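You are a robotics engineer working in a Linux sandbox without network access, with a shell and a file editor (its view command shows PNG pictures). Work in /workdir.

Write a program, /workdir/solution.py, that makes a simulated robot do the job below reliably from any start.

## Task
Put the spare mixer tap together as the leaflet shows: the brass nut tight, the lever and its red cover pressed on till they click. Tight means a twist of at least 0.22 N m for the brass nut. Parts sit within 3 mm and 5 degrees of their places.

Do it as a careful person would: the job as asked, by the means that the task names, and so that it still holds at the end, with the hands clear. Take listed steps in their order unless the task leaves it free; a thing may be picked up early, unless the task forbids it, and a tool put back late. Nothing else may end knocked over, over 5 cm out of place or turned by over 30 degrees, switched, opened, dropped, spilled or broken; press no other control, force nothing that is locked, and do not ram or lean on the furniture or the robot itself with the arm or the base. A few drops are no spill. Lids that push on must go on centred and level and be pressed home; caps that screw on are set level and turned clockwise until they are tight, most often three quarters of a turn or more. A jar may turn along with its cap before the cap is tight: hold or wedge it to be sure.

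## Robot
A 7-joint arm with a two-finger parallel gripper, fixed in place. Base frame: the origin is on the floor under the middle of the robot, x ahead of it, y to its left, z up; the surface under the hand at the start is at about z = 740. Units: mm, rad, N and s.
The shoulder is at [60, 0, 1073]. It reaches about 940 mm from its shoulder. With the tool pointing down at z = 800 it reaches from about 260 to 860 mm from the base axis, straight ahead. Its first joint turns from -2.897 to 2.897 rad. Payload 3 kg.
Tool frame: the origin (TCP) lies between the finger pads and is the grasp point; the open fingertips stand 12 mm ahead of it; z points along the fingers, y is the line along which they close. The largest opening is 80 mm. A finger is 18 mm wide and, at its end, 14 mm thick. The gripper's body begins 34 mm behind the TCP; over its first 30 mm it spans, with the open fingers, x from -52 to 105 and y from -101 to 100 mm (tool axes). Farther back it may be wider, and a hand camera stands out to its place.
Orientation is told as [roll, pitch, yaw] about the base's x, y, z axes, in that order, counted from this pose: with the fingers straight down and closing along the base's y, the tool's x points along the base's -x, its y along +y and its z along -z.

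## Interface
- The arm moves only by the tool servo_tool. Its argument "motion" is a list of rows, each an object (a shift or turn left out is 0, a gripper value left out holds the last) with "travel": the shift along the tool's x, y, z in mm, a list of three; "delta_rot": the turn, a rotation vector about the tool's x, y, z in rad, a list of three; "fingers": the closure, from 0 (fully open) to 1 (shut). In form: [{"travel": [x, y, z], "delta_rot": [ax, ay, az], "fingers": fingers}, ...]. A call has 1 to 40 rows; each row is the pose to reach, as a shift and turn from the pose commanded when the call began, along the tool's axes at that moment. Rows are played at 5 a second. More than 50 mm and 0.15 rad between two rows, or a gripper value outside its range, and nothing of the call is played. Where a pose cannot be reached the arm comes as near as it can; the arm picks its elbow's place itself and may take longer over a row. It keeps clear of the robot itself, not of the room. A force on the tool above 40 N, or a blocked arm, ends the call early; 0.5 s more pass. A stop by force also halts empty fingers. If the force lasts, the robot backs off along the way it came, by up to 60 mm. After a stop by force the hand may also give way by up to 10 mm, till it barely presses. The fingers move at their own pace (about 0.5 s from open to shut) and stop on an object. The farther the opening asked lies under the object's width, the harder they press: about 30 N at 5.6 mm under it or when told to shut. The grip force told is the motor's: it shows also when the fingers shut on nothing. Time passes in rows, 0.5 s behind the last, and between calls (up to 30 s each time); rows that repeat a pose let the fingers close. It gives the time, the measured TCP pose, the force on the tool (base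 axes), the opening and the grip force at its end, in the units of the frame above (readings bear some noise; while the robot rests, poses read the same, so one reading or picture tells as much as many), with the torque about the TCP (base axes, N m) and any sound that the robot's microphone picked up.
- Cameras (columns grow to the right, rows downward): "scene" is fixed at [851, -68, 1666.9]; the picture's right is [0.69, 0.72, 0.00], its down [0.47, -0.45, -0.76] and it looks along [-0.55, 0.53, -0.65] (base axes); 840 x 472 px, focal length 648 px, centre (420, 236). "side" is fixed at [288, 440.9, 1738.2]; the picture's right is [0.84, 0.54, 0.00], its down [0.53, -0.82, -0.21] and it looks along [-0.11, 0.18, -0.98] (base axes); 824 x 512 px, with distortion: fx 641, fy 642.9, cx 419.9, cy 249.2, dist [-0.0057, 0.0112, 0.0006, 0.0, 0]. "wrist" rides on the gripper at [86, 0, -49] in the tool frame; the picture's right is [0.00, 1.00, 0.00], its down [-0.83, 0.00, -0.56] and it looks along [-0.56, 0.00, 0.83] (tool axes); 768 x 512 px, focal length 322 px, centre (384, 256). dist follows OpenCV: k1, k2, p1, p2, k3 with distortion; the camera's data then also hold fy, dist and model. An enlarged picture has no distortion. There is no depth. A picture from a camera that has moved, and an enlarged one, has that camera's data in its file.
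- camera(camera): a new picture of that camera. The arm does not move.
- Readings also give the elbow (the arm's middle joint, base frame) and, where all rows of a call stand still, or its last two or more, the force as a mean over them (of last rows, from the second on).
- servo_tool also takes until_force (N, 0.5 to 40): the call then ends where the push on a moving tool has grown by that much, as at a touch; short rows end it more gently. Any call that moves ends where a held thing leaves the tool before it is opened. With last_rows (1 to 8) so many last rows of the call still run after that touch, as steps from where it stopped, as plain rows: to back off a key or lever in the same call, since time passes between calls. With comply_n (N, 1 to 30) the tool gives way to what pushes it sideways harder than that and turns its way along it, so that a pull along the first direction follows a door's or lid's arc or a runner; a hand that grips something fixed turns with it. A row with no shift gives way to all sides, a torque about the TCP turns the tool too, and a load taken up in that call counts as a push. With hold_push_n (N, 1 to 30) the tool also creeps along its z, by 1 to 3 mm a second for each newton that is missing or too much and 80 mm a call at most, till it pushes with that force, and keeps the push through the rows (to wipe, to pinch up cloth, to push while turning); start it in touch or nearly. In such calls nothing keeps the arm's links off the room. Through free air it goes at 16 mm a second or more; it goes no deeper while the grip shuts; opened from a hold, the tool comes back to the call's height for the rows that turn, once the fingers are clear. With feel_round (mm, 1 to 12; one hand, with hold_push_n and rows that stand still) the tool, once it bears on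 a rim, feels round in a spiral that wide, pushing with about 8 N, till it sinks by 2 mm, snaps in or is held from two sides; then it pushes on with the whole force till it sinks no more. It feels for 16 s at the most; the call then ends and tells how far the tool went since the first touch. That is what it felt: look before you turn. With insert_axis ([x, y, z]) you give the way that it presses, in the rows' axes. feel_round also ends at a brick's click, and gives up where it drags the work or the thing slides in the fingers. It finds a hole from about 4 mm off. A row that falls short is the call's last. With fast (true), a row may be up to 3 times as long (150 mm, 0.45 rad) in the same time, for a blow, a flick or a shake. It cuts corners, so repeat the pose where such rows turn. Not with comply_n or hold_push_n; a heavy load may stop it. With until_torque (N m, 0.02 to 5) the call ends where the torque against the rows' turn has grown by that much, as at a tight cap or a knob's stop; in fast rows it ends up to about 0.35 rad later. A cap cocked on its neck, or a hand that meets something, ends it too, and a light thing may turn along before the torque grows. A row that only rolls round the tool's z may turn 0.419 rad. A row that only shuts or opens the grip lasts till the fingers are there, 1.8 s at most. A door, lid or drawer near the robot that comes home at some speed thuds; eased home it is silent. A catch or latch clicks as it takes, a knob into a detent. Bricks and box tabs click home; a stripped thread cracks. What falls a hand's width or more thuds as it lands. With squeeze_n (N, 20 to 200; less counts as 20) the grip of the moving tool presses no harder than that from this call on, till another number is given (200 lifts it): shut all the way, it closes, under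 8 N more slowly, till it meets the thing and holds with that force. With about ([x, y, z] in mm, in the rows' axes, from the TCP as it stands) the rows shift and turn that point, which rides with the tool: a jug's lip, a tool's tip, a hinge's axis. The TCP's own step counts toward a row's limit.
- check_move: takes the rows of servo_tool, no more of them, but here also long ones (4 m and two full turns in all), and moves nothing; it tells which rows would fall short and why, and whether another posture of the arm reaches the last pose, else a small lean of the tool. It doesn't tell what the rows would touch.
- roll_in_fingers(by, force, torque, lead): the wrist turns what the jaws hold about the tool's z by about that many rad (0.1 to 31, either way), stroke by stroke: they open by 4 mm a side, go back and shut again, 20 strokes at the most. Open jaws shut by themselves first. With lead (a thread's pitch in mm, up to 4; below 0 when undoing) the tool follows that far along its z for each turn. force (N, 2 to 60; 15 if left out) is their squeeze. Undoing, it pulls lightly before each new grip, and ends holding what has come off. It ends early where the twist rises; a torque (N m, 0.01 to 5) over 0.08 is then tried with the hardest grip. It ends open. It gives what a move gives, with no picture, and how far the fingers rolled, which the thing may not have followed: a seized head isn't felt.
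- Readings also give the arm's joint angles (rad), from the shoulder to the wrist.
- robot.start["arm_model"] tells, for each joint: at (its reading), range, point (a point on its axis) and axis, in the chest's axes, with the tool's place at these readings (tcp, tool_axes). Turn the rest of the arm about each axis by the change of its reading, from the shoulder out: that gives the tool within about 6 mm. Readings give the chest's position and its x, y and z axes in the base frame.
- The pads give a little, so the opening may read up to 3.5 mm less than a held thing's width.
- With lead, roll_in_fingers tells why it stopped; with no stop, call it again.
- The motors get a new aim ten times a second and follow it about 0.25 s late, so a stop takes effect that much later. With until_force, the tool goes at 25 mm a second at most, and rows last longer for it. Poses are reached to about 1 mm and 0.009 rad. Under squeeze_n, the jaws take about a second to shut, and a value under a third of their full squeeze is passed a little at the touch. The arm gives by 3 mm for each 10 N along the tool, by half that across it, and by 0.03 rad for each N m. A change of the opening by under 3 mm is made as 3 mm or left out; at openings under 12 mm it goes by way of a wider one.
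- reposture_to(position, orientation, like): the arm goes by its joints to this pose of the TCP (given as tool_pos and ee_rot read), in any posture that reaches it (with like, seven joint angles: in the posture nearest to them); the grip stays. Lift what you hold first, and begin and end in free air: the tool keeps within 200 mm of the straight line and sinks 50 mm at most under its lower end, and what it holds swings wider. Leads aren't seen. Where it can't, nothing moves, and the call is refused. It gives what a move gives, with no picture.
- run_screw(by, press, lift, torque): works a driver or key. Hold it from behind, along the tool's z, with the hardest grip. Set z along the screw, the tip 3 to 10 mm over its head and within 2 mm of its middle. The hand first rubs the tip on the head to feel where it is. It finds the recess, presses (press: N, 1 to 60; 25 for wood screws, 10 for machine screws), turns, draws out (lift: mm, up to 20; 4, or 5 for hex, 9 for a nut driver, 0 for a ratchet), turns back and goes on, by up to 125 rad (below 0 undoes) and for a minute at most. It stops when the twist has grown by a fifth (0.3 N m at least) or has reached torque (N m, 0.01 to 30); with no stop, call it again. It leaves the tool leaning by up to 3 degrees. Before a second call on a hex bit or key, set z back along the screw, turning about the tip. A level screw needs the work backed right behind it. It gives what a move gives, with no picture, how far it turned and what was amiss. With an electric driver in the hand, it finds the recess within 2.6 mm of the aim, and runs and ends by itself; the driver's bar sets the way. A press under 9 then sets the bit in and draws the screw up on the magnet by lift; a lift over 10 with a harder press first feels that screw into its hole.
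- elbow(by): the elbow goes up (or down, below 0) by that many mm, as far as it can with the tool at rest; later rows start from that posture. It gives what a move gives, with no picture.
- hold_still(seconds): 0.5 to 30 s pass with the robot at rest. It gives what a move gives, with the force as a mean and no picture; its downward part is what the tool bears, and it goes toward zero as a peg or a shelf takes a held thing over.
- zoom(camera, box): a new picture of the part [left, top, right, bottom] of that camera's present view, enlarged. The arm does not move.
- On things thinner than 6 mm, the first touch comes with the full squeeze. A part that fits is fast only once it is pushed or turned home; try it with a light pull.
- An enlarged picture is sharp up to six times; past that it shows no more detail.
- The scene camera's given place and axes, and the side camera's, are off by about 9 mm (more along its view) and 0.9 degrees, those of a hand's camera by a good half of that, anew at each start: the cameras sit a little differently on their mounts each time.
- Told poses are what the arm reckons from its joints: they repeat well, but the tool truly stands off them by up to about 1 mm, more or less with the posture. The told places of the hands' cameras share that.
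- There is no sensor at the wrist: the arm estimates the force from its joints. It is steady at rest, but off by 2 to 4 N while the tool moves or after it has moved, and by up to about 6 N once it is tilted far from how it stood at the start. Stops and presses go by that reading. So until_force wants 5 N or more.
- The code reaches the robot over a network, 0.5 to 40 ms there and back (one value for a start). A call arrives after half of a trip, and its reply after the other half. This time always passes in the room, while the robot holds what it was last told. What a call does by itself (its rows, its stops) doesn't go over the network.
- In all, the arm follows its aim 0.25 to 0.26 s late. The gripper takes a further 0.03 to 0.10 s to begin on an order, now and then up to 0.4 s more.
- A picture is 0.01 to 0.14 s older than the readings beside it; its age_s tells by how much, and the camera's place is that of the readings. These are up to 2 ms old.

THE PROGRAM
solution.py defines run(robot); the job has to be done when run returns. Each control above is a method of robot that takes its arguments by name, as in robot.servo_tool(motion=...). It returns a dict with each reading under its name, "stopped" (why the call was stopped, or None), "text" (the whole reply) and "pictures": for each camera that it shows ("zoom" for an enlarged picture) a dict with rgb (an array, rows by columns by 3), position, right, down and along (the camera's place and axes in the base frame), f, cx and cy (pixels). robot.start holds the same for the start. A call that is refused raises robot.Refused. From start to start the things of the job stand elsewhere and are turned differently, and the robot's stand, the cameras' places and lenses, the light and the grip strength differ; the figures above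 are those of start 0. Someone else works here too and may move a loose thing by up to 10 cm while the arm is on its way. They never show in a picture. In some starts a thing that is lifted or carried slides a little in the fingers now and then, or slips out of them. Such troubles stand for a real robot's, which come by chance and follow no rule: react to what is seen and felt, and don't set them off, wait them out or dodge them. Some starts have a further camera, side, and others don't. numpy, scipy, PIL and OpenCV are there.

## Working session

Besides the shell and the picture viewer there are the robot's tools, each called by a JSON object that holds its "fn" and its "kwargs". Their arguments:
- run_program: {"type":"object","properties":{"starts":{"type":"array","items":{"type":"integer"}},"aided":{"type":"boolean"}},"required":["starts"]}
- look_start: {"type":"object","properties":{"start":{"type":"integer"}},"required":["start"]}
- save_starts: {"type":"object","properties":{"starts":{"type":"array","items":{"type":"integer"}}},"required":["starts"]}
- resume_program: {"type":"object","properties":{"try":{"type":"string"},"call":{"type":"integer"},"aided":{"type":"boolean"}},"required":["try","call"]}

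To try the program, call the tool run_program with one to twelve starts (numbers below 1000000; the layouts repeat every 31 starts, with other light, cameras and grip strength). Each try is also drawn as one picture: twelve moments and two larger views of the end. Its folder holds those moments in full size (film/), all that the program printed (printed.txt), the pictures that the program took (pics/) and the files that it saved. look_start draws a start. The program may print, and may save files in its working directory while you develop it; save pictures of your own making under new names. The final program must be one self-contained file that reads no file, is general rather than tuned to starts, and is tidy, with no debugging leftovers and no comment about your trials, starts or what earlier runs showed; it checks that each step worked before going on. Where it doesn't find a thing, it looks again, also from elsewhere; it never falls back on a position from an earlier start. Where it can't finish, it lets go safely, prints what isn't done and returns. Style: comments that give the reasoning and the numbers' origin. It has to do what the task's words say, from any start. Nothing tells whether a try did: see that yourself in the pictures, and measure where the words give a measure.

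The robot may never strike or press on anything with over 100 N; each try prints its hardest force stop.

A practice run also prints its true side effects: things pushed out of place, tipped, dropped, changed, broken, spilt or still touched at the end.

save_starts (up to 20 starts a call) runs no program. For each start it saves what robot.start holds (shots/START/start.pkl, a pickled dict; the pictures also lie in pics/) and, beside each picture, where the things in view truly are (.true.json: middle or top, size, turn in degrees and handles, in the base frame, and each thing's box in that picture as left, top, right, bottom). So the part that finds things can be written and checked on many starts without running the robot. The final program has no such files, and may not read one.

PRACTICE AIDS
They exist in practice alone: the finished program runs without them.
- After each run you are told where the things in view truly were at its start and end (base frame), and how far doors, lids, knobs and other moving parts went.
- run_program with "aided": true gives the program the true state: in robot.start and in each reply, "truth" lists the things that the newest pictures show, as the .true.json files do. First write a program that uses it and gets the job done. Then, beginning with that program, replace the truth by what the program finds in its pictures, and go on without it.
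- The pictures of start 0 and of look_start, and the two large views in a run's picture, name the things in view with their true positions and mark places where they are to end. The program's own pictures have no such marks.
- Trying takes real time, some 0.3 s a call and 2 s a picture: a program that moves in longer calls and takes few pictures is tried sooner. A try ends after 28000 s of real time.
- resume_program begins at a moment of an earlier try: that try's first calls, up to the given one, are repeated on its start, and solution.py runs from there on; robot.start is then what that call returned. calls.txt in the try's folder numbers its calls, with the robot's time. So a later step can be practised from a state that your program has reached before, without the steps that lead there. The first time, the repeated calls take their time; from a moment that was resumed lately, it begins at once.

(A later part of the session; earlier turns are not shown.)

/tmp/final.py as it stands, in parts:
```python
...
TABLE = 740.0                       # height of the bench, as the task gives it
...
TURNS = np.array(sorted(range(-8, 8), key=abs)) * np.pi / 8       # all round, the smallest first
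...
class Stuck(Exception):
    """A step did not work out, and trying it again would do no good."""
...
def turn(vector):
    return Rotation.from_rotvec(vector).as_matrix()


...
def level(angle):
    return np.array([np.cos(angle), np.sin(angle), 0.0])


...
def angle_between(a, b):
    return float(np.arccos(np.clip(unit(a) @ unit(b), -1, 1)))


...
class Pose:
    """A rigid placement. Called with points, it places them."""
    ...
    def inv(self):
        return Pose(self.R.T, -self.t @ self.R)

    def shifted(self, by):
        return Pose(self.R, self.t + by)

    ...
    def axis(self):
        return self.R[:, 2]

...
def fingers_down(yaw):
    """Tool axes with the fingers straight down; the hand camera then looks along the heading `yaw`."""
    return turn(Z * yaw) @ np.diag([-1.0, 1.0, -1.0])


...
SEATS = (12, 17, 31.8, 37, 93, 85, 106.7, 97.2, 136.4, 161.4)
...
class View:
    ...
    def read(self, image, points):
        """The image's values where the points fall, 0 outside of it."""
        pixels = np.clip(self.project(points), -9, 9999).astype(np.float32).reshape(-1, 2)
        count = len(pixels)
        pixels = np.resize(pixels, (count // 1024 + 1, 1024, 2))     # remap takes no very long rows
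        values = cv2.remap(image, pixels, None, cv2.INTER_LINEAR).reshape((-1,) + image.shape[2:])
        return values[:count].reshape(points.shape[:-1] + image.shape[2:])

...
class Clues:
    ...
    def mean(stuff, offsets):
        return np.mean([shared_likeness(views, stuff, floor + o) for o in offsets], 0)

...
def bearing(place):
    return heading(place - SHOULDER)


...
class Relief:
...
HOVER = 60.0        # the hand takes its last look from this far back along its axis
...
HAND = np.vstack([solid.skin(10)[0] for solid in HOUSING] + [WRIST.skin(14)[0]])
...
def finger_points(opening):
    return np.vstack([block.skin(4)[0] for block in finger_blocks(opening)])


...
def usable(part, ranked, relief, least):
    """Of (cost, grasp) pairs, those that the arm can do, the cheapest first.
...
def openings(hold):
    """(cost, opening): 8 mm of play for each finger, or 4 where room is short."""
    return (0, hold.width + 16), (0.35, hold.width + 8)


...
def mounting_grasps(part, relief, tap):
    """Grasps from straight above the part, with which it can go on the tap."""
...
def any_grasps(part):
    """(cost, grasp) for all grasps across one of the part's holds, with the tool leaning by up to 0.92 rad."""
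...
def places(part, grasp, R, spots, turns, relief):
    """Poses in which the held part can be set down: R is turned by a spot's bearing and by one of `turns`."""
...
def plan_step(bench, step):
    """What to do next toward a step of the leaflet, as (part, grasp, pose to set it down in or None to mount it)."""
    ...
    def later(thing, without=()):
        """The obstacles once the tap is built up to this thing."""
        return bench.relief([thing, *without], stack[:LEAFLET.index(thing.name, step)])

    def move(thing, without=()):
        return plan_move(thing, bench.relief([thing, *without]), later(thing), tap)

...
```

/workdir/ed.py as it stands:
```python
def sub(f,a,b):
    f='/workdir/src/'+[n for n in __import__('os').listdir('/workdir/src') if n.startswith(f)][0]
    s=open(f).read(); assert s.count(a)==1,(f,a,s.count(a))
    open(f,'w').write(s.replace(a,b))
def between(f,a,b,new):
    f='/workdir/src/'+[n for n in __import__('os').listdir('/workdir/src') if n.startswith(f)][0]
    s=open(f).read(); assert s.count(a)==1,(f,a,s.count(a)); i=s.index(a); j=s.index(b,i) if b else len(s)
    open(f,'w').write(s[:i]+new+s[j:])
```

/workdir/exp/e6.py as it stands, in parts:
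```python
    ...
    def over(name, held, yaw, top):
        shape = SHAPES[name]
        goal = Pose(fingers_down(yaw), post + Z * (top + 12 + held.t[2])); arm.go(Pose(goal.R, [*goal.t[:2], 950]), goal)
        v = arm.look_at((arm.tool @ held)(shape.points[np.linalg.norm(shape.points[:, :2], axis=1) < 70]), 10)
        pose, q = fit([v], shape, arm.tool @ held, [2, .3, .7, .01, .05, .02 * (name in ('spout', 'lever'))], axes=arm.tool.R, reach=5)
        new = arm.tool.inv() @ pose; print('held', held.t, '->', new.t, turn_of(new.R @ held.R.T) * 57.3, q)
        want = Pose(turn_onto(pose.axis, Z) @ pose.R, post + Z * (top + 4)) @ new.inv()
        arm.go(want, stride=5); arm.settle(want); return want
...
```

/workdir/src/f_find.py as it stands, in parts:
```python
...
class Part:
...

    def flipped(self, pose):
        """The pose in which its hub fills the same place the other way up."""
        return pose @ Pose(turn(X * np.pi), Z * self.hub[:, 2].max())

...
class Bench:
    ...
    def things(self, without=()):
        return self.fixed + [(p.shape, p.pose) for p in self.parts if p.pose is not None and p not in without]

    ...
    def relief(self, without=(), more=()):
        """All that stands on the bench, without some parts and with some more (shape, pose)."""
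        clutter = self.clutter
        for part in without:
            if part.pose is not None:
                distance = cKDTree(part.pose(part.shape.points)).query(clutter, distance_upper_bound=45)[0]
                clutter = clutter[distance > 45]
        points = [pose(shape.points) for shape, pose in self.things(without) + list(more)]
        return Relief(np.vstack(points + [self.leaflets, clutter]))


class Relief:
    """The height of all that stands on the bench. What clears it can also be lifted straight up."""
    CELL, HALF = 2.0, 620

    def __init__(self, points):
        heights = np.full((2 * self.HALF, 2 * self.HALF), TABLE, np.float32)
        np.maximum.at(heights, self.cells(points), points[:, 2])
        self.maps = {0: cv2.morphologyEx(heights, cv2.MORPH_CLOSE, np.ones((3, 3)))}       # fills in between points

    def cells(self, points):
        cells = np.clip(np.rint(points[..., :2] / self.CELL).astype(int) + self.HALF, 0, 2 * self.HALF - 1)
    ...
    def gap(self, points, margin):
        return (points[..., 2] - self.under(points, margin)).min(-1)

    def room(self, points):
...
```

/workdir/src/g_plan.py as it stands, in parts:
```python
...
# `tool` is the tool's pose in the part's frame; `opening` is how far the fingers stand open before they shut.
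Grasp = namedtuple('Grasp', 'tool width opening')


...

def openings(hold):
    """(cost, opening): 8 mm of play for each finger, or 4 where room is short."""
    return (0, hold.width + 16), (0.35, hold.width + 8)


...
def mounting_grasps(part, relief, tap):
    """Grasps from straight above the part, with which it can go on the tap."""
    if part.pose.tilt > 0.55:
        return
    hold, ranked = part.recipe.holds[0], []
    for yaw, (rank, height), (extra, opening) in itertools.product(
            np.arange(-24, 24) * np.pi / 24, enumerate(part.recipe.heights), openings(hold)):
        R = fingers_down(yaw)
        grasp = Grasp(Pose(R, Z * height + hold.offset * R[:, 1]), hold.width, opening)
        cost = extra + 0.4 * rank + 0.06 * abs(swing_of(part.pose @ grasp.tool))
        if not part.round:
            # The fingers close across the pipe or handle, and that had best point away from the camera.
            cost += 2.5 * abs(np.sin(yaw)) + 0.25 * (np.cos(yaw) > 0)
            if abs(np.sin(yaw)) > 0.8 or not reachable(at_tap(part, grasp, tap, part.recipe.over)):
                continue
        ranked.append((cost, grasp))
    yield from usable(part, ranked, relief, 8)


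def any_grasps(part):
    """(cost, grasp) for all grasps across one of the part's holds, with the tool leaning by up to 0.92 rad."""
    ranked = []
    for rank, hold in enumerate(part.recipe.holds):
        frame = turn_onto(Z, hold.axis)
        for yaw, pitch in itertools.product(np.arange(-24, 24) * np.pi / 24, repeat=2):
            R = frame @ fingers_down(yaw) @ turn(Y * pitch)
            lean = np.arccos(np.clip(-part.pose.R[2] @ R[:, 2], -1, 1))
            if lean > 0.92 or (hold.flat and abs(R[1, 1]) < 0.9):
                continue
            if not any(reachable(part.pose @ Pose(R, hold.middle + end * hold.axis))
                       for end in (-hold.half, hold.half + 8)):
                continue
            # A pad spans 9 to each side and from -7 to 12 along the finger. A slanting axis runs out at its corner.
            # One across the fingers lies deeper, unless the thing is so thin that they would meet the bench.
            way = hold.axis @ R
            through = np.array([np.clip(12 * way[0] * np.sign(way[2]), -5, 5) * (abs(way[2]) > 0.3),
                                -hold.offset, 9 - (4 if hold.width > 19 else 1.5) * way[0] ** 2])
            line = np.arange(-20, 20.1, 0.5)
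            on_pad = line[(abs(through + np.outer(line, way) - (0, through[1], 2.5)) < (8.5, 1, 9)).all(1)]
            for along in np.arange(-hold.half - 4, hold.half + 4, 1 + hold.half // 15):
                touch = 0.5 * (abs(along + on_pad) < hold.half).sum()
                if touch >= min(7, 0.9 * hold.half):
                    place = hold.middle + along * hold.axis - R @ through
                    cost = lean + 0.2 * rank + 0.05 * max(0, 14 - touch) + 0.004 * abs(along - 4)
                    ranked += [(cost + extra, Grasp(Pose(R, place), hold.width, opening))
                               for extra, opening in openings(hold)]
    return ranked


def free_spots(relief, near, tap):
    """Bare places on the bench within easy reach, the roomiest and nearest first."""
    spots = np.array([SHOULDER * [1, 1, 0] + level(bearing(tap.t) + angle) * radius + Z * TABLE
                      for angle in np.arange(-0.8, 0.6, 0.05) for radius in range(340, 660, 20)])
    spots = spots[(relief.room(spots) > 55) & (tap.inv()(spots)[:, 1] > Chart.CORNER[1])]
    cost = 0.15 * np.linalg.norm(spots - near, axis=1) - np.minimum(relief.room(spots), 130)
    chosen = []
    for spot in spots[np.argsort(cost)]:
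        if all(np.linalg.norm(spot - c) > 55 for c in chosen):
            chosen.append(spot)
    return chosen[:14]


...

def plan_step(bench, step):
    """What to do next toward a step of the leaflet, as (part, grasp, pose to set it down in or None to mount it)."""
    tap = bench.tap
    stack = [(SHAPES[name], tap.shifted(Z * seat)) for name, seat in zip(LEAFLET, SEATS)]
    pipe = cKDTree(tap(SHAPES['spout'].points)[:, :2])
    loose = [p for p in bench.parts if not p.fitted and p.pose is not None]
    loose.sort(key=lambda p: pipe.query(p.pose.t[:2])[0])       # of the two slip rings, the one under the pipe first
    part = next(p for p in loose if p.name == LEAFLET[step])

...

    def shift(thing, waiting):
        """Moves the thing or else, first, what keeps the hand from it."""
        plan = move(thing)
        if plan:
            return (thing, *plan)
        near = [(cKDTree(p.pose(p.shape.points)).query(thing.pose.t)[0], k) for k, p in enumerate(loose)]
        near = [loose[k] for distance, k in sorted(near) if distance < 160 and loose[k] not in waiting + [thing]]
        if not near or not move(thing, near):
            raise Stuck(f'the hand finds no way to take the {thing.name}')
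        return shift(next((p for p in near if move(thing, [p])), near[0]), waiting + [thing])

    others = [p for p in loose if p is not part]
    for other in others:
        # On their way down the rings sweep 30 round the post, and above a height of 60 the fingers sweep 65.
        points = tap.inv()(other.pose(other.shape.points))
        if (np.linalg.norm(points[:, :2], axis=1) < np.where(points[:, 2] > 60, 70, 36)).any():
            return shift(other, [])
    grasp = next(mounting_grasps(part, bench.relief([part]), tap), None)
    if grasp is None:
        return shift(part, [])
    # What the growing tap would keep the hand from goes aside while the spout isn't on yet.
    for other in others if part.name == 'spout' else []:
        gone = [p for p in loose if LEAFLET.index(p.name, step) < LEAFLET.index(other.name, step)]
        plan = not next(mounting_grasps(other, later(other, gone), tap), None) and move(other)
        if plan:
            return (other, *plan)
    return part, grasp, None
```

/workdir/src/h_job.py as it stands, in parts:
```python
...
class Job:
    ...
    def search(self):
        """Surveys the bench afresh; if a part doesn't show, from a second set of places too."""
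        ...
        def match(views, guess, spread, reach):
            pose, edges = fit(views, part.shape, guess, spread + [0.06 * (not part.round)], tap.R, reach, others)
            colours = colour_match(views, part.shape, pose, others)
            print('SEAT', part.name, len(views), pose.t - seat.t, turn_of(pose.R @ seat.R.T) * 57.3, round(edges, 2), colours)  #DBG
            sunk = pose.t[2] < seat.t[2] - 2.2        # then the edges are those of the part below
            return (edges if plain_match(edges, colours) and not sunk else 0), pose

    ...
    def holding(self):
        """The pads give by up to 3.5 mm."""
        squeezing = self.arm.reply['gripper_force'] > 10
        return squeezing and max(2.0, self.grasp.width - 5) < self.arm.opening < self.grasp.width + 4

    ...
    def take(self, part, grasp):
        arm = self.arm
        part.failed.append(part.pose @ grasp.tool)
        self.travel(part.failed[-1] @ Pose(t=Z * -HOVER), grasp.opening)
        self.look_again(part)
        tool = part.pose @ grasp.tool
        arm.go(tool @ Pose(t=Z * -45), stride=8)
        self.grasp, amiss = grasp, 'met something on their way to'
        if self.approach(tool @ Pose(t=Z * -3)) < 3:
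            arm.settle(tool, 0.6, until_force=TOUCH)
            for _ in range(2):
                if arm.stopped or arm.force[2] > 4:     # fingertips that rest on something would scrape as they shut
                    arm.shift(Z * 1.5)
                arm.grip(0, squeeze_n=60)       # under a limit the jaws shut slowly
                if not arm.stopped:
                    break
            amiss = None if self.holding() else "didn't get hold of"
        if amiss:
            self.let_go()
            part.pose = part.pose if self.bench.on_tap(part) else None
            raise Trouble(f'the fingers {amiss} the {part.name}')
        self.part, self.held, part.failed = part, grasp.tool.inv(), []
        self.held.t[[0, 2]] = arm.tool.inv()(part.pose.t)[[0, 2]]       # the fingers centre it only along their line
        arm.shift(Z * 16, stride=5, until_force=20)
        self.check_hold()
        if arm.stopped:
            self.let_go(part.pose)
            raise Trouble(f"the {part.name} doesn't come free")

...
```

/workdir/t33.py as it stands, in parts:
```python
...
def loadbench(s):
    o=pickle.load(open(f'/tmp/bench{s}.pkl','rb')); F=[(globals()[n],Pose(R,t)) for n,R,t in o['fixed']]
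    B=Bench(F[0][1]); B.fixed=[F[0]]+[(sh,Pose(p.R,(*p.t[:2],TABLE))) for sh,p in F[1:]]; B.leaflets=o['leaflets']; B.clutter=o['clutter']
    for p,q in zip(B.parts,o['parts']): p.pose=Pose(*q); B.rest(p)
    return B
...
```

View /tmp/o.png

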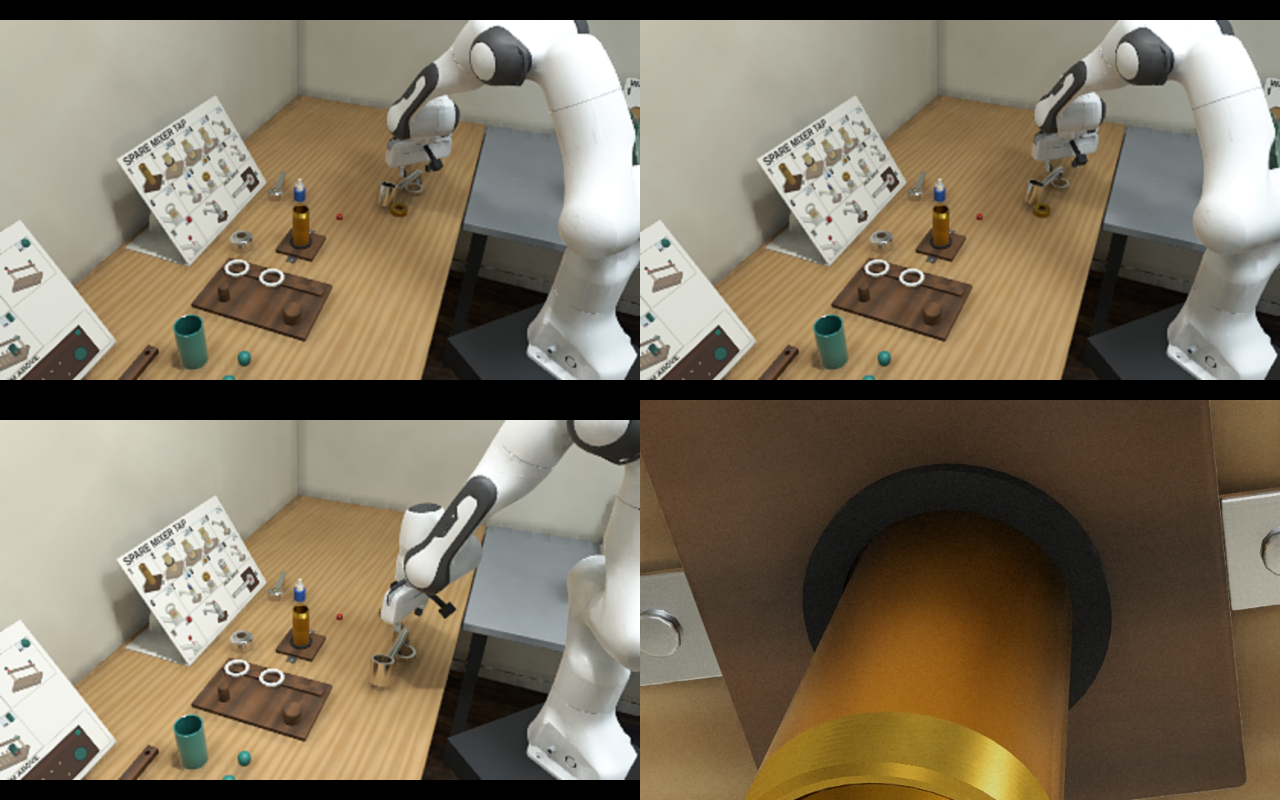

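```bash
cd /workdir; cat t45.py; grep -l plan_step t*.py; for f in $(grep -l plan_step t*.py | tail -2); do echo "--- $f"; cat $f; done; sed -n 1,119p src/b_shapes.py
```

```text
from h import *
import io,contextlib
def replayed(run,upto):
    spy=Spy(None,run,upto); spy.quiet=True; job=Job(spy)
    try:
        with contextlib.redirect_stdout(io.StringIO()): job.find_tap()
    except ReplayOver: pass
    return job
if __name__=='__main__':
    job=replayed('022_start34',40); print(job.bench.tap.t, job.bench.missing())
    P=pics(calls('022_start34'))
    for ns in ([107,109,111,113,115,117,136,138,140,142,144,146],):
        for p in job.bench.parts: p.pose=None
        t0=time.time(); job.bench.survey([View(P[n],job.arm.bench,job.arm.mount) for n in ns]); print(time.time()-t0)
t36.py
t38.py
t41.py
t44.py
t61.py
t63.py
t70.py
t72.py
t73.py
--- t72.py
from t45 import *
job=replayed('031_start17',40); B=job.bench
for k in range(8):
    q=B.parts[k]; q.fitted=True; q.pose=B.tap.shifted(Z*SEATS[k])
for k in range(3):
    q,g,pose=plan_step(B,8); print(q.name,g.tool.t,g.width,g.opening,pose and pose.t,angle_between((q.pose@g.tool).axis,-Z),swing_of(q.pose@g.tool))
    if pose is None: break
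    q.pose=q.settled(pose)
--- t73.py
__name__='x'; exec(open('t33.py').read())
# upright parts far out, whole job simulated
rng=np.random.default_rng(int(sys.argv[1]))
for s in map(int,sys.argv[2:]):
  for name in ('lever','lever','red cover','cartridge','brass nut','dome cover','plinth ring'):
    for rep in range(2):
        B=loadbench(s); step=LEAFLET.index(name)
        for k in range(step):
            p=B.parts[k]; p.fitted=True; p.pose=B.tap.shifted(Z*SEATS[k])
        p=B.parts[step]; rel=B.relief([p])
        for _ in range(3000):
            spot=B.tap(np.r_[rng.uniform(-100,350),rng.uniform(-100,190),0])*[1,1,0]+Z*TABLE
            pose=standing(spot,rng.uniform(0,6.28))
            if rel.room(pose(p.shape.points)).min()>22 and 800<np.linalg.norm(spot[:2])<950: break
        else: continue
        p.pose=pose; out=f'{s} {name} r{np.linalg.norm(spot[:2]):.0f} rs{np.linalg.norm((spot-SHOULDER)[:2]):.0f} at{B.tap.inv()(spot)[:2].round()} yaw{wrap(pose.yaw-bearing(spot)):.1f}:'; t0=time.time()
        for k in range(6):
            try: q,g,pose=plan_step(B,step)
            except Stuck as e: out+=' FAIL'; break
            if pose is None: out+=' ok'; break
            out+=f' [{q.name if q is not p else ""} w{g.width:.0f} lean{angle_between((q.pose@g.tool).axis,-Z):.2f}]'
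            q.pose=q.settled(pose)
        print(out,'%.0fs'%(time.time()-t0),flush=True)

# ------------------------------------------------------------------------------------------------ shapes

class Turned:
    """A solid of revolution.

    `outline` runs (radius, height) from the bottom outward, up and back in. `rims` are the indices of the
    corners that show as a crisp circle.
    """
    CELL = 0.25

    def __init__(self, outline, stuff, rims=(), at=(0, 0, 0), axis=Z):
        self.outline, self.stuff, self.rims = np.array(outline, float), stuff, rims
        self.frame = Pose(turn_onto(Z, axis), at)
        self.low = self.outline[:, 1].min()
        cells = (self.outline - [0, self.low]) / self.CELL
        self.section = np.zeros(np.ceil(cells.max(0)[::-1]).astype(int) + 2, np.uint8)
        cv2.fillPoly(self.section, [np.round(cells).astype(np.int32)], 1)
        self.section = cv2.erode(self.section, None)        # so that a grazing line of sight passes

    def faces(self):
        """Each piece of the outline with its outward normal, as (radial, axial)."""
        for a, b in zip(self.outline, np.roll(self.outline, -1, 0)):
            if a[0] + b[0] > 0:
                yield a, b, unit([b[1] - a[1], a[0] - b[0]])

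    def holds(self, points):
        q = self.frame.inv()(points)
        col = np.round(np.hypot(q[..., 0], q[..., 1]) / self.CELL).astype(int)
        row = np.round((q[..., 2] - self.low) / self.CELL).astype(int)
        rows, cols = self.section.shape
        return (row >= 0) & (self.section[np.clip(row, 0, rows - 1), np.minimum(col, cols - 1)] > 0)

    def skin(self, step):
        points, normals = [], []
        for a, b, n in self.faces():
            count = max(1, round(np.linalg.norm(b - a) / step))
            for r, h in a + np.outer((np.arange(count) + 0.5) / count, b - a):
                out = ring(max(6, round(2 * np.pi * r / step)))
                points.append(r * out + h * Z)
                normals.append(n[0] * out + n[1] * Z)
        return self.frame(np.vstack(points)), np.vstack(normals) @ self.frame.R.T

    def edges(self, eye, up, step):
        """Points on the edges that a camera at `eye` may see, and the edges' directions there."""
        eye, up = self.frame.inv()(eye), up @ self.frame.R
        points, along = [np.zeros((0, 3))], [np.zeros((0, 3))]
        for r, h in self.outline[list(self.rims)]:
            out = ring(max(16, round(2 * np.pi * r / step)))
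            points.append(r * out + h * Z)
            along.append(np.cross(Z, out))
        for a, b, n in self.faces():
            length = np.linalg.norm(b - a)
            if n[0] < 0.9 or length < 4:
                continue
            out = ring(360)
            normals = n[0] * out + n[1] * Z
            to_eye = unit(eye - (a[0] + b[0]) / 2 * out - (a[1] + b[1]) / 2 * Z)
            facing = (normals * to_eye).sum(1)
            lines = np.sign(facing) != np.sign(np.roll(facing, 1))
            if self.stuff == 'chrome':
                # Chrome mirrors the bench below the horizon and the room above it. That border is sharper
                # than the outline. The bench's edge lies about 0.1 rad under the true horizon.
                rise = (2 * facing[:, None] * normals - to_eye) @ up + 0.1
                lines |= (np.sign(rise) != np.sign(np.roll(rise, 1))) & (facing > 0.25) & (abs(up[2]) < 0.6)
            count = max(2, round(length / step))
            profile = a + np.outer((np.arange(count) + 0.5) / count, b - a)
            for o in out[lines]:
                points.append(np.outer(profile[:, 0], o) + np.outer(profile[:, 1], Z))
                along.append(np.tile(unit((b - a)[0] * o + (b - a)[1] * Z), (count, 1)))
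        return self.frame(np.vstack(points)), np.vstack(along) @ self.frame.R.T


class Block:
    """A box between two corners. Of its edges only those round its top are taken as crisp."""

    def __init__(self, low, high, stuff, frame=Pose(), rounding=0.0):
        self.half = (np.array(high, float) - low) / 2
        self.frame = frame @ Pose(t=np.array(low) + self.half)
        self.stuff, self.rounding = stuff, rounding

    def holds(self, points):
        return (abs(self.frame.inv()(points)) < self.half - 0.3 * self.rounding).all(-1)

    def distance(self, points):
        beyond = abs(self.frame.inv()(points)) - self.half
        return np.linalg.norm(np.maximum(beyond, 0), axis=-1) + np.minimum(beyond.max(-1), 0)

    def skin(self, step):
        points, normals = [], []
        for k, side in itertools.product(range(3), (-1, 1)):
            ticks = [np.linspace(-h, h, max(2, round(2 * h / step) + 1)) for h in self.half]
            ticks[k] = [side * self.half[k]]
            points.append(np.stack(np.meshgrid(*ticks), -1).reshape(-1, 3))
            normals.append(np.tile(side * np.eye(3)[k], (len(points[-1]), 1)))
        return self.frame(np.vstack(points)), np.vstack(normals) @ self.frame.R.T

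    def edges(self, eye, up, step):
        corners = (self.half - 0.3 * self.rounding) * [[-1, -1, 1], [1, -1, 1], [1, 1, 1], [-1, 1, 1]]
        return Lines(self.frame(np.stack([corners, np.roll(corners, -1, 0)], 1))).edges(eye, up, step)


class Lines:
    """Straight edges without a body."""

    def __init__(self, ends):
        self.ends = np.array(ends, float)

    def holds(self, points):
        return np.zeros(points.shape[:-1], bool)

    def edges(self, eye, up, step):
        """They are the same from everywhere; `eye` and `up` only match the solids' call."""
        points, along = [], []
        for a, b in self.ends:
            count = max(2, round(np.linalg.norm(b - a) / step))
            points.append(a + np.outer((np.arange(count) + 0.5) / count, b - a))
            along.append(np.tile(unit(b - a), (count, 1)))
        return np.vstack(points), np.vstack(along)
```

```bash
cd /workdir; cat t33.py | head -30; cat > t87.py <<'E'
import re,glob,numpy as np
rows=[]
for f in sorted(glob.glob('runs/0[234]*/printed.txt')):
    L=open(f).read().split('\n'); tap=None; lost=None; step=0; tool=None
    for l in L:
        if l.startswith('TAP'):
            m=re.match(r'TAP \[([^\]]*)\] (\S+)',l); tap=np.array(m.group(1).split(),float); yaw=float(m.group(2))
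        if l.startswith('===== '): step=int(l.split()[1]); lost=None
        m=re.match(r'  \[(\d+)\] t[\d.]+ (\d+) (\S*) ?\[([^\]]*)\]',l)
        if m and 'left the tool' in l: tool=np.array(m.group(4).split(),float)
        m=re.match(r'TROUBLE the (.*) slipped',l)
        if m: lost=m.group(1)
        if lost and l.startswith('WAYS '+lost):
            m=re.search(r'\[\((\d), ([\d.-]+), ([\d.]+), \[([^\]]*)\]',l)
            if m and m.group(1)=='1':
                p=np.array(m.group(4).split(','),float); c,s=np.cos(yaw),np.sin(yaw); R=np.array([[c,s],[-s,c]])
                q=R@(p-tap)[:2]; t=R@(tool-tap)[:2] if tool is not None else np.zeros(2)
                rows.append((f[5:8],step,lost,q.round(),round(p[2]-740),m.group(3),round(np.hypot(*q)),t.round(),tool is not None and round(tool[2]-740))); lost=None; tool=None
for r in sorted(rows,key=lambda r:r[6]): print(*r)
print(len(rows))
E
python t87.py
```

```text
exec(open('h.py').read())
def loadbench(s):
    o=pickle.load(open(f'/tmp/bench{s}.pkl','rb')); F=[(globals()[n],Pose(R,t)) for n,R,t in o['fixed']]
    B=Bench(F[0][1]); B.fixed=[F[0]]+[(sh,Pose(p.R,(*p.t[:2],TABLE))) for sh,p in F[1:]]; B.leaflets=o['leaflets']; B.clutter=o['clutter']
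    for p,q in zip(B.parts,o['parts']): p.pose=Pose(*q); B.rest(p)
    return B
def show(B,p,g,pose=None):
    t=(pose or p.pose)@g.tool; return 'at%s sw%.1f lean%.2f op%.0f'%(B.tap.inv()(t.t).round(),swing_of(t),angle_between(t.axis,-Z),g.opening-g.width)
if __name__=='__main__':
  for s in map(int,sys.argv[1:]):
    B=loadbench(s); print('==',s)
    for p in B.parts:
        t0=time.time(); rel=B.relief([p]); g=next(mounting_grasps(p,rel,B.tap),None)
        if g: 
            if g.opening-g.width<10 or not p.round: print('  ',p.name,'direct',show(B,p,g),'%.1fs'%(time.time()-t0))
            continue
        for k in range(3):
            m=plan_move(p,rel,rel,B.tap)
            if not m: print('  ',p.name,'NO PLAN',B.tap.inv()(p.pose.t).round(),np.linalg.norm(p.pose.t[:2]).round(),'%.1fs'%(time.time()-t0)); break
            print('  ',p.name,'move',show(B,p,m[0]),'part',m[0].tool.t.round(),m[0].tool.R[:,1],'->',show(B,p,*m),'tilt %.2f'%m[1].tilt,'%.1fs'%(time.time()-t0))
            p.pose=m[1] if m[1].tilt>.8 else p.settled(m[1])
            if next(mounting_grasps(p,rel,B.tap),None): breakTraceback (most recent call last):
  File "/workdir/t87.py", line 8, in <module>
    if l.startswith('===== '): step=int(l.split()[1]); lost=None
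                                    ~~~^^^^^^^^^^^^^^
ValueError: invalid literal for int() with base 10: 'lever'
```

```bash
cd /workdir; sed -i "s/step=int(l.split()\[1\])/step=l.split()[1]/" t87.py; python t87.py; ls /tmp/bench*.pkl
```

```text
039 0 base seal [-59.  -9.] 11 0.33 60 [-63. -21.] 144
035 4 slip ring [-11.  83.] 6 0.01 84 [0. 0.] False
035 2 slip ring [-73.  42.] 10 0.23 85 [0. 0.] False
040 5 cartridge [36. 83.] 17 1.57 90 [51. 30.] 177
039 3 slip ring [ 92. -18.] 6 0.06 93 [105. -27.] 141
035 7 dome cover [ 88. -35.] 17 0.01 95 [122. -22.] 194
039 9 red cover [ 70. -68.] 8 1.57 97 [149. 110.] 196
035 6 brass nut [  1. 109.] 8 0.0 109 [ -1. 115.] 129
036 6 brass nut [  1. 109.] 8 0.0 109 [ -1. 115.] 129
040 6 brass nut [ -27. -106.] 8 0.01 109 [ -28. -107.] 182
035 1 plinth ring [111. -18.] 6 0.01 113 [0. 0.] False
040 4 slip ring [-81.  80.] 5 0.0 114 [-55.  56.] 140
035 0 base seal [-112.  -26.] 16 0.25 115 [0. 0.] False
031 1 plinth ring [-15. 127.] 6 0.01 128 [-15. 125.] 138
040 5 cartridge [  62. -114.] 19 1.56 130 [ 13. -13.] 178
035 5 cartridge [ 62. 115.] 34 0.0 131 [0. 0.] False
031 1 plinth ring [  48. -123.] 5 0.01 132 [  50. -124.] 141
035 2 slip ring [-132.  -16.] 25 0.0 133 [0. 0.] False
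034 1 plinth ring [108.  79.] 6 0.01 134 [108.  79.] 30
040 3 red cover [120. -59.] 7 0.0 134 [123. -94.] 109
035 6 brass nut [ -20. -136.] 8 0.01 138 [ -19. -135.] 98
033 0 base seal [-121.  -69.] 3 0.0 139 [-167.  -77.] 143
035 7 dome cover [141. -15.] 18 0.01 142 [0. 0.] False
035 2 slip ring [-152.  -21.] 25 0.0 153 [0. 0.] False
035 2 slip ring [-144.   73.] 25 0.0 162 [0. 0.] False
035 3 red cover [108. 127.] 6 0.01 166 [111. 127.] 32
033 6 brass nut [ 10. 167.] 7 0.01 167 [ 10. 167.] 35
040 3 spout [ -74. -159.] 18 1.57 175 [-124. -188.] 172
035 0 base seal [-174.  -45.] 23 0.0 179 [0. 0.] False
035 0 base seal [-175.  -45.] 23 0.01 180 [-194.  -44.] 143
035 2 slip ring [-178.  -35.] 25 0.0 182 [0. 0.] False
036 2 slip ring [-178.  -35.] 25 0.0 182 [0. 0.] False
034 4 slip ring [ 117. -142.] 4 0.0 183 [ 108. -124.] 142
035 5 cartridge [ 149. -112.] 35 0.0 186 [0. 0.] False
035 6 brass nut [163.  98.] 7 3.13 190 [0. 0.] False
035 4 slip ring [-133.  137.] 26 0.0 191 [0. 0.] False
034 8 lever [-118.  165.] 16 2.76 203 [99. 11.] 185
039 9 red cover [ 168. -121.] 8 1.58 207 [ 138. -151.] 56
035 8 lever [206. -31.] 18 0.01 208 [0. 0.] False
040 7 dome cover [  -1. -220.] 18 3.14 220 [  97. -248.] 115
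033 0 base seal [-158. -156.] 3 0.0 222 [-32.   2.] 143
035 5 cartridge [216.  63.] 35 0.0 225 [0. 0.] False
035 5 cartridge [215.  66.] 35 0.0 225 [214.  63.] 177
035 3 cartridge [224.  25.] 35 0.0 225 [0. 0.] False
035 3 lever [132. 185.] 18 0.01 227 [103. 182.] 56
039 1 plinth ring [ 170. -150.] 6 0.01 227 [ 170. -150.] 31
035 7 dome cover [220. -58.] 17 0.01 228 [0. 0.] False
040 7 dome cover [  30. -228.] 29 1.55 230 [  26. -194.] 74
035 0 spout [ 130. -192.] 29 0.27 232 [0. 0.] False
035 4 slip ring [ 163. -172.] 5 0.01 237 [ 153. -163.] 45
033 3 spout [-225.  -78.] 44 0.23 238 [-254.  -23.] 160
035 1 plinth ring [ 153. -183.] 5 0.01 238 [0. 0.] False
035 7 dome cover [ 108. -233.] 18 0.01 257 [0. 0.] False
031 7 dome cover [254. -48.] 18 0.01 258 [0. 0.] False
035 3 spout [-262.   54.] 37 0.36 268 [0. 0.] False
039 5 cartridge [261. 107.] 17 1.57 283 [203.  91.] 167
039 6 brass nut [288. -61.] 7 0.01 294 [289. -58.] 175
039 8 lever [298.  16.] 17 2.78 298 [ 346. -128.] 186
031 3 spout [-195. -235.] 31 0.27 305 [-262. -252.] 145
038 8 lever [292. -86.] 18 0.01 305 [ 222. -132.] 166
034 7 dome cover [304.  33.] 17 0.01 306 [307.  30.] 48
035 3 red cover [ 274. -150.] 7 0.0 313 [0. 0.] False
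040 3 cartridge [313. -79.] 18 1.57 323 [272. -74.] 94
034 8 lever [-261. -195.] 16 2.76 326 [-230. -229.] 110
035 3 spout [-328.  -64.] 20 1.53 334 [0. 0.] False
033 3 red cover [ 304. -176.] 7 0.01 351 [ 300. -179.] 39
040 3 lever [350. -13.] 18 0.0 351 [384. -17.] 120
040 8 lever [ 179. -302.] 17 2.77 351 [ 242. -249.] 125
035 3 red cover [ 317. -175.] 7 0.01 362 [0. 0.] False
040 8 lever [ 329. -187.] 18 2.77 378 [ 219. -134.] 157
039 3 lever [ 389. -198.] 17 0.0 436 [ 368. -197.] 43
71
/tmp/bench0.pkl
/tmp/bench1.pkl
/tmp/bench10.pkl
/tmp/bench11.pkl
/tmp/bench12.pkl
/tmp/bench13.pkl
/tmp/bench14.pkl
/tmp/bench15.pkl
/tmp/bench2.pkl
/tmp/bench3.pkl
/tmp/bench4.pkl
/tmp/bench5.pkl
/tmp/bench6.pkl
/tmp/bench7.pkl
/tmp/bench8.pkl
/tmp/bench9.pkl
```

```bash
cd /workdir; cat > t88.py <<'E'
__name__='x'; exec(open('t33.py').read())
# dropped parts near the tap: is there a plan?
def scenes(seed,count):
    rng=np.random.default_rng(seed)
    for n in range(count):
        s=int(rng.choice([0,1,2,3,4,6,7,8,9,10,11,12,13,14,15])); B=loadbench(s)
        step=int(rng.choice([0,1,2,3,4,4,5,5,5,6,6,7,7,8,8,8,9,9]))
        for k in range(step):
            p=B.parts[k]; p.fitted=True; p.pose=B.tap.shifted(Z*SEATS[k])
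        p=B.parts[step]; p.pose=None
        if step>3:      # as the job does: what the tap would block went aside
            for q in B.parts[step+1:]:
                if not next(mounting_grasps(q,B.relief([q]),B.tap),None): q.pose=None
        R=np.eye(3)
        if p.name=='spout': R=[turn(Y*-.26),turn(Y*-.1)@turn(X*1.57),turn(Y*-.1)@turn(X*-1.57)][rng.integers(3)]
        elif p.name=='lever': R=[R,turn(Y*.37)@turn(X*np.pi),turn(Y*-.135)@turn(X*1.57)][rng.choice(3,p=[.4,.5,.1])]
        elif p.name in('cartridge','red cover'): R=[R,turn(X*1.57)][rng.choice(2,p=[.3,.7])]
        elif p.shape.size[2]>6: R=[R,turn(X*np.pi),turn(X*1.57)][rng.choice(3,p=[.6,.3,.1 if p.name=='dome cover' else .1])]
        pts=np.vstack([pose(sh.points) for sh,pose in B.things()]); tree=cKDTree(pts); fl=Relief(np.vstack([pose(sh.points) for sh,pose in B.fixed]))
        for _ in range(3000):
            spot=B.tap(level(rng.uniform(0,6.28))*rng.uniform(60,175))*[1,1,0]; A=turn(Z*rng.uniform(0,6.28))@R
            pose=Pose(A,spot-A@p.shape.middle*[1,1,0]+Z*(TABLE-(p.shape.points@A[2]).min())); q=pose(p.shape.points)
            under=fl.under(q,0)
            if np.ptp(under)<2.5 and under.max()<TABLE+13: pose=pose.shifted(Z*(under.max()-TABLE))
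            q=pose(p.shape.points)
            if fl.gap(q,0)>-.5 and tree.query(q[q[:,2]>q[:,2].min()+2.5])[0].min()>2.4 and cKDTree(B.leaflets).query(q)[0].min()>5: break
        else: continue
        p.pose=pose; yield n,s,B,step,p
if 1:
  for n,s,B,step,p in scenes(int(sys.argv[1]),int(sys.argv[2])):
    if len(sys.argv)>3 and str(n) not in sys.argv[3].split(','): continue
    at=B.tap.inv()(p.pose(p.shape.middle)); t0=time.time()
    cov=B.relief([p]).under(p.pose(p.shape.points),0).max()>p.pose(p.shape.points)[:,2].max()+3
    out=f'{n} b{s} {step} {p.name} tilt{p.pose.tilt:.1f} at{at[:2].round()} r{np.hypot(*at[:2]):.0f} {"COV" if cov else ""}:'
    try:
        q,g,pose=plan_step(B,step)[:3]; out+=f' ok {q.name if q is not p else ""} w{g.width:.0f} lean{angle_between((q.pose@g.tool).axis,-Z):.2f} {"mount" if pose is None else ""}'
    except Stuck as e: out+=' FAIL'
    print(out,'%.0fs'%(time.time()-t0),flush=True)
E
export OMP_NUM_THREADS=1; (timeout 500 python t88.py 1 110 > /tmp/a.log 2>&1 &); timeout 500 python t88.py 2 110 > /tmp/b.log 2>&1; sleep 5; cat /tmp/a.log /tmp/b.log | wc -l; cat /tmp/a.log /tmp/b.log | grep -E 'FAIL|COV|rror' | sort -k3,3n
```

```text
209
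55 b6 1 plinth ring tilt3.1 at[120. -55.] r132 COV: ok  w58 lean0.39  6s
6 b6 1 plinth ring tilt3.1 at[  77. -103.] r128 COV: ok  w10 lean0.00  22s
66 b12 2 slip ring tilt0.0 at[-49. -87.] r100 COV: ok slip ring w56 lean0.00 mount 0s
99 b3 3 spout tilt1.6 at[96. 80.] r125 : FAIL 9s
18 b0 4 slip ring tilt0.0 at[-99.  20.] r101 COV: FAIL 3s
61 b12 4 slip ring tilt0.0 at[-30. -83.] r88 COV: ok  w9 lean0.13  2s
88 b4 4 slip ring tilt0.0 at[-81.  23.] r84 COV: FAIL 4s
13 b3 5 cartridge tilt1.6 at[-10.  89.] r90 : FAIL 4s
2 b4 5 cartridge tilt1.6 at[-66. -84.] r107 : FAIL 5s
34 b6 5 cartridge tilt1.6 at[-70. -77.] r104 : FAIL 2s
56 b10 5 cartridge tilt1.6 at[108. 130.] r169 : FAIL 1s
57 b8 5 cartridge tilt1.6 at[-40.  84.] r93 : FAIL 3s
71 b1 5 cartridge tilt1.6 at[ 61. -86.] r105 : FAIL 7s
74 b8 5 cartridge tilt1.6 at[46. 88.] r99 : FAIL 2s
95 b13 5 cartridge tilt1.6 at[-107.   26.] r110 COV: FAIL 2s
45 b3 6 brass nut tilt3.1 at[-102.  -38.] r109 : FAIL 14s
59 b15 6 brass nut tilt1.6 at[-81. -52.] r96 : FAIL 2s
61 b4 6 brass nut tilt1.6 at[-100.  -63.] r118 : FAIL 2s
87 b13 6 brass nut tilt0.0 at[-84. -20.] r86 COV: FAIL 1s
64 b12 8 lever tilt2.8 at[-51.  53.] r73 : FAIL 17s
70 b10 8 lever tilt2.8 at[-83.  39.] r92 COV: FAIL 21s
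73 b13 8 lever tilt2.8 at[-94. -24.] r97 COV: ok  w18 lean0.52  3s
108 b6 9 red cover tilt1.6 at[-20. 124.] r125 : FAIL 2s
20 b8 9 red cover tilt1.6 at[-76. -12.] r77 COV: FAIL 1s
20 b8 9 red cover tilt1.6 at[-77. 113.] r137 : FAIL 1s
26 b10 9 red cover tilt0.0 at[41. 86.] r95 : FAIL 1s
3 b12 9 red cover tilt1.6 at[-89. -23.] r92 : FAIL 1s
40 b15 9 red cover tilt1.6 at[-82.  59.] r100 : FAIL 1s
41 b4 9 red cover tilt1.6 at[68. 17.] r71 : FAIL 2s
47 b3 9 red cover tilt1.6 at[22. 62.] r66 : FAIL 1s
49 b14 9 red cover tilt1.6 at[-12. 142.] r142 : FAIL 1s
53 b2 9 red cover tilt1.6 at[-11. -92.] r92 : FAIL 1s
58 b6 9 red cover tilt1.6 at[-81.   2.] r81 COV: FAIL 1s
65 b4 9 red cover tilt1.6 at[101. -14.] r102 : FAIL 2s
98 b2 9 red cover tilt1.6 at[-56. -91.] r107 : FAIL 1s
```

```bash
cd /workdir; cat > /tmp/e2.py <<'E'
import sys; sys.path.insert(0,'/workdir')
from ed import *
sub('f','''    def flipped(self, pose):''','''    def lies_over(self, other):
        """Whether its pipe or handle passes over another part."""
        if self.round or self.pose is None:
            return False
        points, below = self.pose(self.shape.points[self.shape.points[:, 0] < -30]), other.pose(other.shape.points)
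        near = cKDTree(below[:, :2]).query(points[:, :2])[0] < 2.5
        return bool((points[near, 2] > below[:, 2].max() + 1).any())

    def flipped(self, pose):''')
sub('f','''        return Relief(np.vstack(points + [self.leaflets, clutter]))
''','''        return Relief(np.vstack(points + [self.leaflets, clutter]))

    def beneath(self, part):
        """The relief without a part, in which there is room under the tap's spout and lever."""
        roof = [p for p in self.parts if p.fitted and not p.round]
        relief = self.relief([part, *roof])
        relief.roof = cKDTree(np.vstack([p.pose(p.shape.points) for p in roof])) if roof else None
        return relief
''')
sub('f','''       # fills in between points
''','''       # fills in between points
        self.roof = None        # points on things that the hand may pass under
''')
sub('f','''        return (points[..., 2] - self.under(points, margin)).min(-1)
''','''        gap = (points[:, 2] - self.under(points, margin)).min()
        if self.roof is None:
            return gap
        return min(gap, self.roof.query(points, distance_upper_bound=40)[0].min() - margin - 2)
''')
sub('g','''Grasp = namedtuple('Grasp', 'tool width opening')
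''','''# A `rough` grasp only fetches the part out of a tight place, and the part may turn as the fingers shut.
Grasp = namedtuple('Grasp', 'tool width opening rough', defaults=(False,))
''')
sub('g','''def openings(hold):
    """(cost, opening): 8 mm of play for each finger, or 4 where room is short."""
    return (0, hold.width + 16), (0.35, hold.width + 8)
''','''def openings(width):
    """(cost, opening): 8 mm of play for each finger, or 4 where room is short."""
    return (0, min(80, width + 16)), (0.35, width + 8)
''')
sub('g','enumerate(part.recipe.heights), openings(hold)):','enumerate(part.recipe.heights), openings(hold.width)):')
sub('g','for extra, opening in openings(hold)]','for extra, opening in openings(hold.width)]')
sub('g','''def free_spots(''','''def rough_grasps(part):
    """(cost, grasp) for grasps from all sides with the fingers level, by the part's middle or its upper wall."""
    points, ranked = part.pose(part.shape.points), []
    hub = part.pose(part.hub)
    middle, bottom, top = hub.mean(0), points[:, 2].min(), hub[:, 2].max()
    for yaw, lean, height in itertools.product(np.arange(-24, 24) * np.pi / 24, np.arange(-6, 7) * 0.15,
                                               {middle[2], max(middle[2], top - 9)}):
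        R = fingers_down(yaw) @ turn(Y * lean)
        tool = Pose(R, (*middle[:2], height)) @ Pose(t=Z * -2.5)        # the pad's middle is 2.5 past the TCP
        tool.t[2] = max(tool.t[2], bottom + 1.8 + 12 * np.cos(lean) + 9 * abs(np.sin(lean)))
        x, y, z = tool.inv()(points).T
        passed, padded = y[(abs(x) < 12) & (z < 14)], y[(abs(x) < 8) & (abs(z - 2.5) < 9)]
        if len(padded) and 0.9 * np.ptp(passed) < np.ptp(padded) and np.ptp(passed) < 70:
            tool = part.pose.inv() @ tool @ Pose(t=Y * (passed.min() + passed.max()) / 2)
            skew = abs(np.sin(2 * angle_between(tool.R[:, 1], Z)))      # 0 across or along the part's axis
            ranked += [(0.5 + abs(lean) + skew + extra, Grasp(tool, np.ptp(passed), opening))
                       for extra, opening in openings(np.ptp(passed))]
    return ranked


def free_spots(''')
sub('g','''def plan_step(''','''def plan_fetch(part, bench, later):
    """A move that gets a part out of a tight place as it lies, or None. It comes out along the tool's axis."""
    relief, beneath = bench.relief([part]), bench.beneath(part)
    points, spots = part.pose(part.shape.points[::2]), free_spots(later, part.pose.t, bench.tap)

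    def comes_out(grasp):
        tool = part.pose @ grasp.tool
        back = -HOVER * tool.axis
        return (relief.gap(np.vstack([points, tool(finger_points(grasp.opening)), tool(HAND)]) + back, 4) > 0
                and all(beneath.gap(points + share * back, 0) > 0 for share in (0.35, 0.7)))

    ranked = [(cost, grasp) for cost, grasp in any_grasps(part) + rough_grasps(part) if comes_out(grasp)]
    for grasp in itertools.islice(usable(part, ranked, beneath, 3), 16):
        for pose in places(part, grasp, part.pose.R, spots, TURNS - bearing(part.pose.t), later):
            return grasp._replace(rough=True), pose
    return None


def plan_step(''')
between('g','''    def shift(thing, waiting):''','''    others = [p for p in loose''','''    def over(thing):
        return [p for p in bench.parts if p.lies_over(thing)]

    def shift(thing, waiting):
        """Moves the thing or else, first, what keeps the hand from it."""
        for other in over(thing):
            if not other.fitted and other not in waiting:
                return shift(other, waiting + [thing])
        plan = None if over(thing) else move(thing)
        near = [(cKDTree(p.pose(p.shape.points)).query(thing.pose.t)[0], k) for k, p in enumerate(loose)]
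        near = [loose[k] for distance, k in sorted(near) if distance < 160 and loose[k] not in waiting + [thing]]
        if not plan and near and not over(thing) and move(thing, near):
            return shift(next((p for p in near if move(thing, [p])), near[0]), waiting + [thing])
        plan = plan or plan_fetch(thing, bench, later(thing))
        if plan:
            return (thing, *plan)
        if not near:
            raise Stuck(f'the hand finds no way to take the {thing.name}')
        return shift(near[0], waiting + [thing])

''')
sub('g','''    if grasp is None:
        return shift(part, [])''','''    if grasp is None or over(part):
        return shift(part, [])''')
sub('g','''        plan = not next(mounting_grasps(other, later(other, gone), tap), None) and move(other)
        if plan:
            return (other, *plan)
''','''        blocked = not next(mounting_grasps(other, later(other, gone), tap), None)
        if blocked and move(other):
            return shift(other, [])
''')
sub('h','''            amiss = None if self.holding() else''','''            if grasp.rough:
                self.grasp = grasp._replace(width=arm.opening)
            amiss = None if self.holding() else''')
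sub('h','''        arm.shift(Z * 16, stride=5, until_force=20)
''','''        arm.shift(-HOVER * arm.tool.axis if grasp.rough else Z * 16, stride=5, until_force=20)
''')
E
python /tmp/e2.py; grep -n "\.gap(" src/*.py | cut -c1-150; export OMP_NUM_THREADS=1
A=$(grep -E 'FAIL|COV' /tmp/a.log | cut -d' ' -f1 | tr '\n' ','); Bb=$(grep -E 'FAIL|COV' /tmp/b.log | cut -d' ' -f1 | tr '\n' ','); echo $A > /tmp/A; echo $Bb > /tmp/B
sed -i 's/{"mount" if pose is None else ""}/{"mount" if pose is None else ""}{"ROUGH" if g.rough else ""}/' t88.py
(timeout 550 python t88.py 1 110 $A > /tmp/a2.log 2>&1 &); timeout 550 python t88.py 2 110 $Bb > /tmp/b2.log 2>&1; sleep 20; cat /tmp/a2.log /tmp/b2.log | sort -k3,3n
```

```text
src/g_plan.py:35:    if relief.gap(tool(finger_points(grasp.width)), 2) < least:
src/g_plan.py:39:        if relief.gap(pose(finger_points(grasp.opening)), 1 + margin // 3) < least:
src/g_plan.py:41:        if relief.gap(hand_points(pose), margin) < 3:
src/g_plan.py:244:        return (relief.gap(np.vstack([points, tool(finger_points(grasp.opening)), tool(HAND)]) + back, 4) > 0
src/g_plan.py:245:                and all(beneath.gap(points + share * back, 0) > 0 for share in (0.35, 0.7)))
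src/h_job.py:193:        return max(lowest, *(14 - relief.gap(np.vstack([p(points), hand_points(p)]), 14)
102 b6 0 base seal tilt0.0 at[163. -15.] r164 COV: ok lever w43 lean0.00  1s
103 b6 1 plinth ring tilt3.1 at[119. -29.] r122 COV: ok lever w43 lean0.00  1s
55 b6 1 plinth ring tilt3.1 at[120. -55.] r132 COV: ok lever w43 lean0.00  1s
6 b6 1 plinth ring tilt3.1 at[  77. -103.] r128 COV: ok spout w55 lean0.14  3s
66 b12 2 slip ring tilt0.0 at[-49. -87.] r100 COV: ok slip ring w56 lean0.00 mount 0s
99 b3 3 spout tilt1.6 at[96. 80.] r125 : ok  w55 lean0.28 ROUGH 15s
18 b0 4 slip ring tilt0.0 at[-99.  20.] r101 COV: ok brass nut w50 lean0.00  4s
61 b12 4 slip ring tilt0.0 at[-30. -83.] r88 COV: ok lever w43 lean0.00  3s
88 b4 4 slip ring tilt0.0 at[-81.  23.] r84 COV: ok brass nut w50 lean0.00  5s
13 b3 5 cartridge tilt1.6 at[-10.  89.] r90 : ok  w68 lean0.15 ROUGH 8s
2 b4 5 cartridge tilt1.6 at[-66. -84.] r107 : ok  w69 lean0.15 ROUGH 11s
34 b6 5 cartridge tilt1.6 at[-70. -77.] r104 : ok  w69 lean0.45 ROUGH 8s
56 b10 5 cartridge tilt1.6 at[108. 130.] r169 : ok  w46 lean0.45 ROUGH 6s
57 b8 5 cartridge tilt1.6 at[-40.  84.] r93 : ok  w69 lean0.15 ROUGH 7s
71 b1 5 cartridge tilt1.6 at[ 61. -86.] r105 : ok  w69 lean0.00 ROUGH 13s
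74 b8 5 cartridge tilt1.6 at[46. 88.] r99 : ok  w70 lean0.00 ROUGH 5s
95 b13 5 cartridge tilt1.6 at[-107.   26.] r110 COV: ok brass nut w50 lean0.00  9s
99 b15 5 cartridge tilt1.6 at[76. 54.] r93 : ok  w68 lean0.30 ROUGH 7s
45 b3 6 brass nut tilt3.1 at[-102.  -38.] r109 : ok dome cover w57 lean0.00  17s
59 b15 6 brass nut tilt1.6 at[-81. -52.] r96 : ok  w36 lean0.45 ROUGH 13s
61 b4 6 brass nut tilt1.6 at[-100.  -63.] r118 : ok  w23 lean0.30 ROUGH 7s
87 b13 6 brass nut tilt0.0 at[-84. -20.] r86 COV: FAIL 5s
104 b10 7 dome cover tilt0.0 at[ 14. 142.] r142 : ok  w57 lean0.30 ROUGH 7s
105 b8 7 dome cover tilt1.6 at[ 11. 106.] r106 : ok  w39 lean0.00 ROUGH 6s
64 b12 8 lever tilt2.8 at[-51.  53.] r73 : FAIL 33s
70 b10 8 lever tilt2.8 at[-83.  39.] r92 COV: FAIL 5s
73 b13 8 lever tilt2.8 at[-94. -24.] r97 COV: FAIL 5s
108 b6 9 red cover tilt1.6 at[-20. 124.] r125 : ok  w15 lean0.15 ROUGH 3s
20 b8 9 red cover tilt1.6 at[-76. -12.] r77 COV: FAIL 2s
20 b8 9 red cover tilt1.6 at[-77. 113.] r137 : FAIL 2s
26 b10 9 red cover tilt0.0 at[41. 86.] r95 : FAIL 3s
3 b12 9 red cover tilt1.6 at[-89. -23.] r92 : FAIL 2s
40 b15 9 red cover tilt1.6 at[-82.  59.] r100 : ok  w20 lean0.30 ROUGH 3s
41 b4 9 red cover tilt1.6 at[68. 17.] r71 : FAIL 4s
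47 b3 9 red cover tilt1.6 at[22. 62.] r66 : FAIL 2s
49 b14 9 red cover tilt1.6 at[-12. 142.] r142 : ok  w13 lean0.30 ROUGH 3s
53 b2 9 red cover tilt1.6 at[-11. -92.] r92 : ok  w13 lean0.15 ROUGH 3s
58 b6 9 red cover tilt1.6 at[-81.   2.] r81 COV: FAIL 1s
65 b4 9 red cover tilt1.6 at[101. -14.] r102 : ok  w13 lean0.15 ROUGH 3s
98 b2 9 red cover tilt1.6 at[-56. -91.] r107 : ok  w19 lean0.30 ROUGH 3s
```

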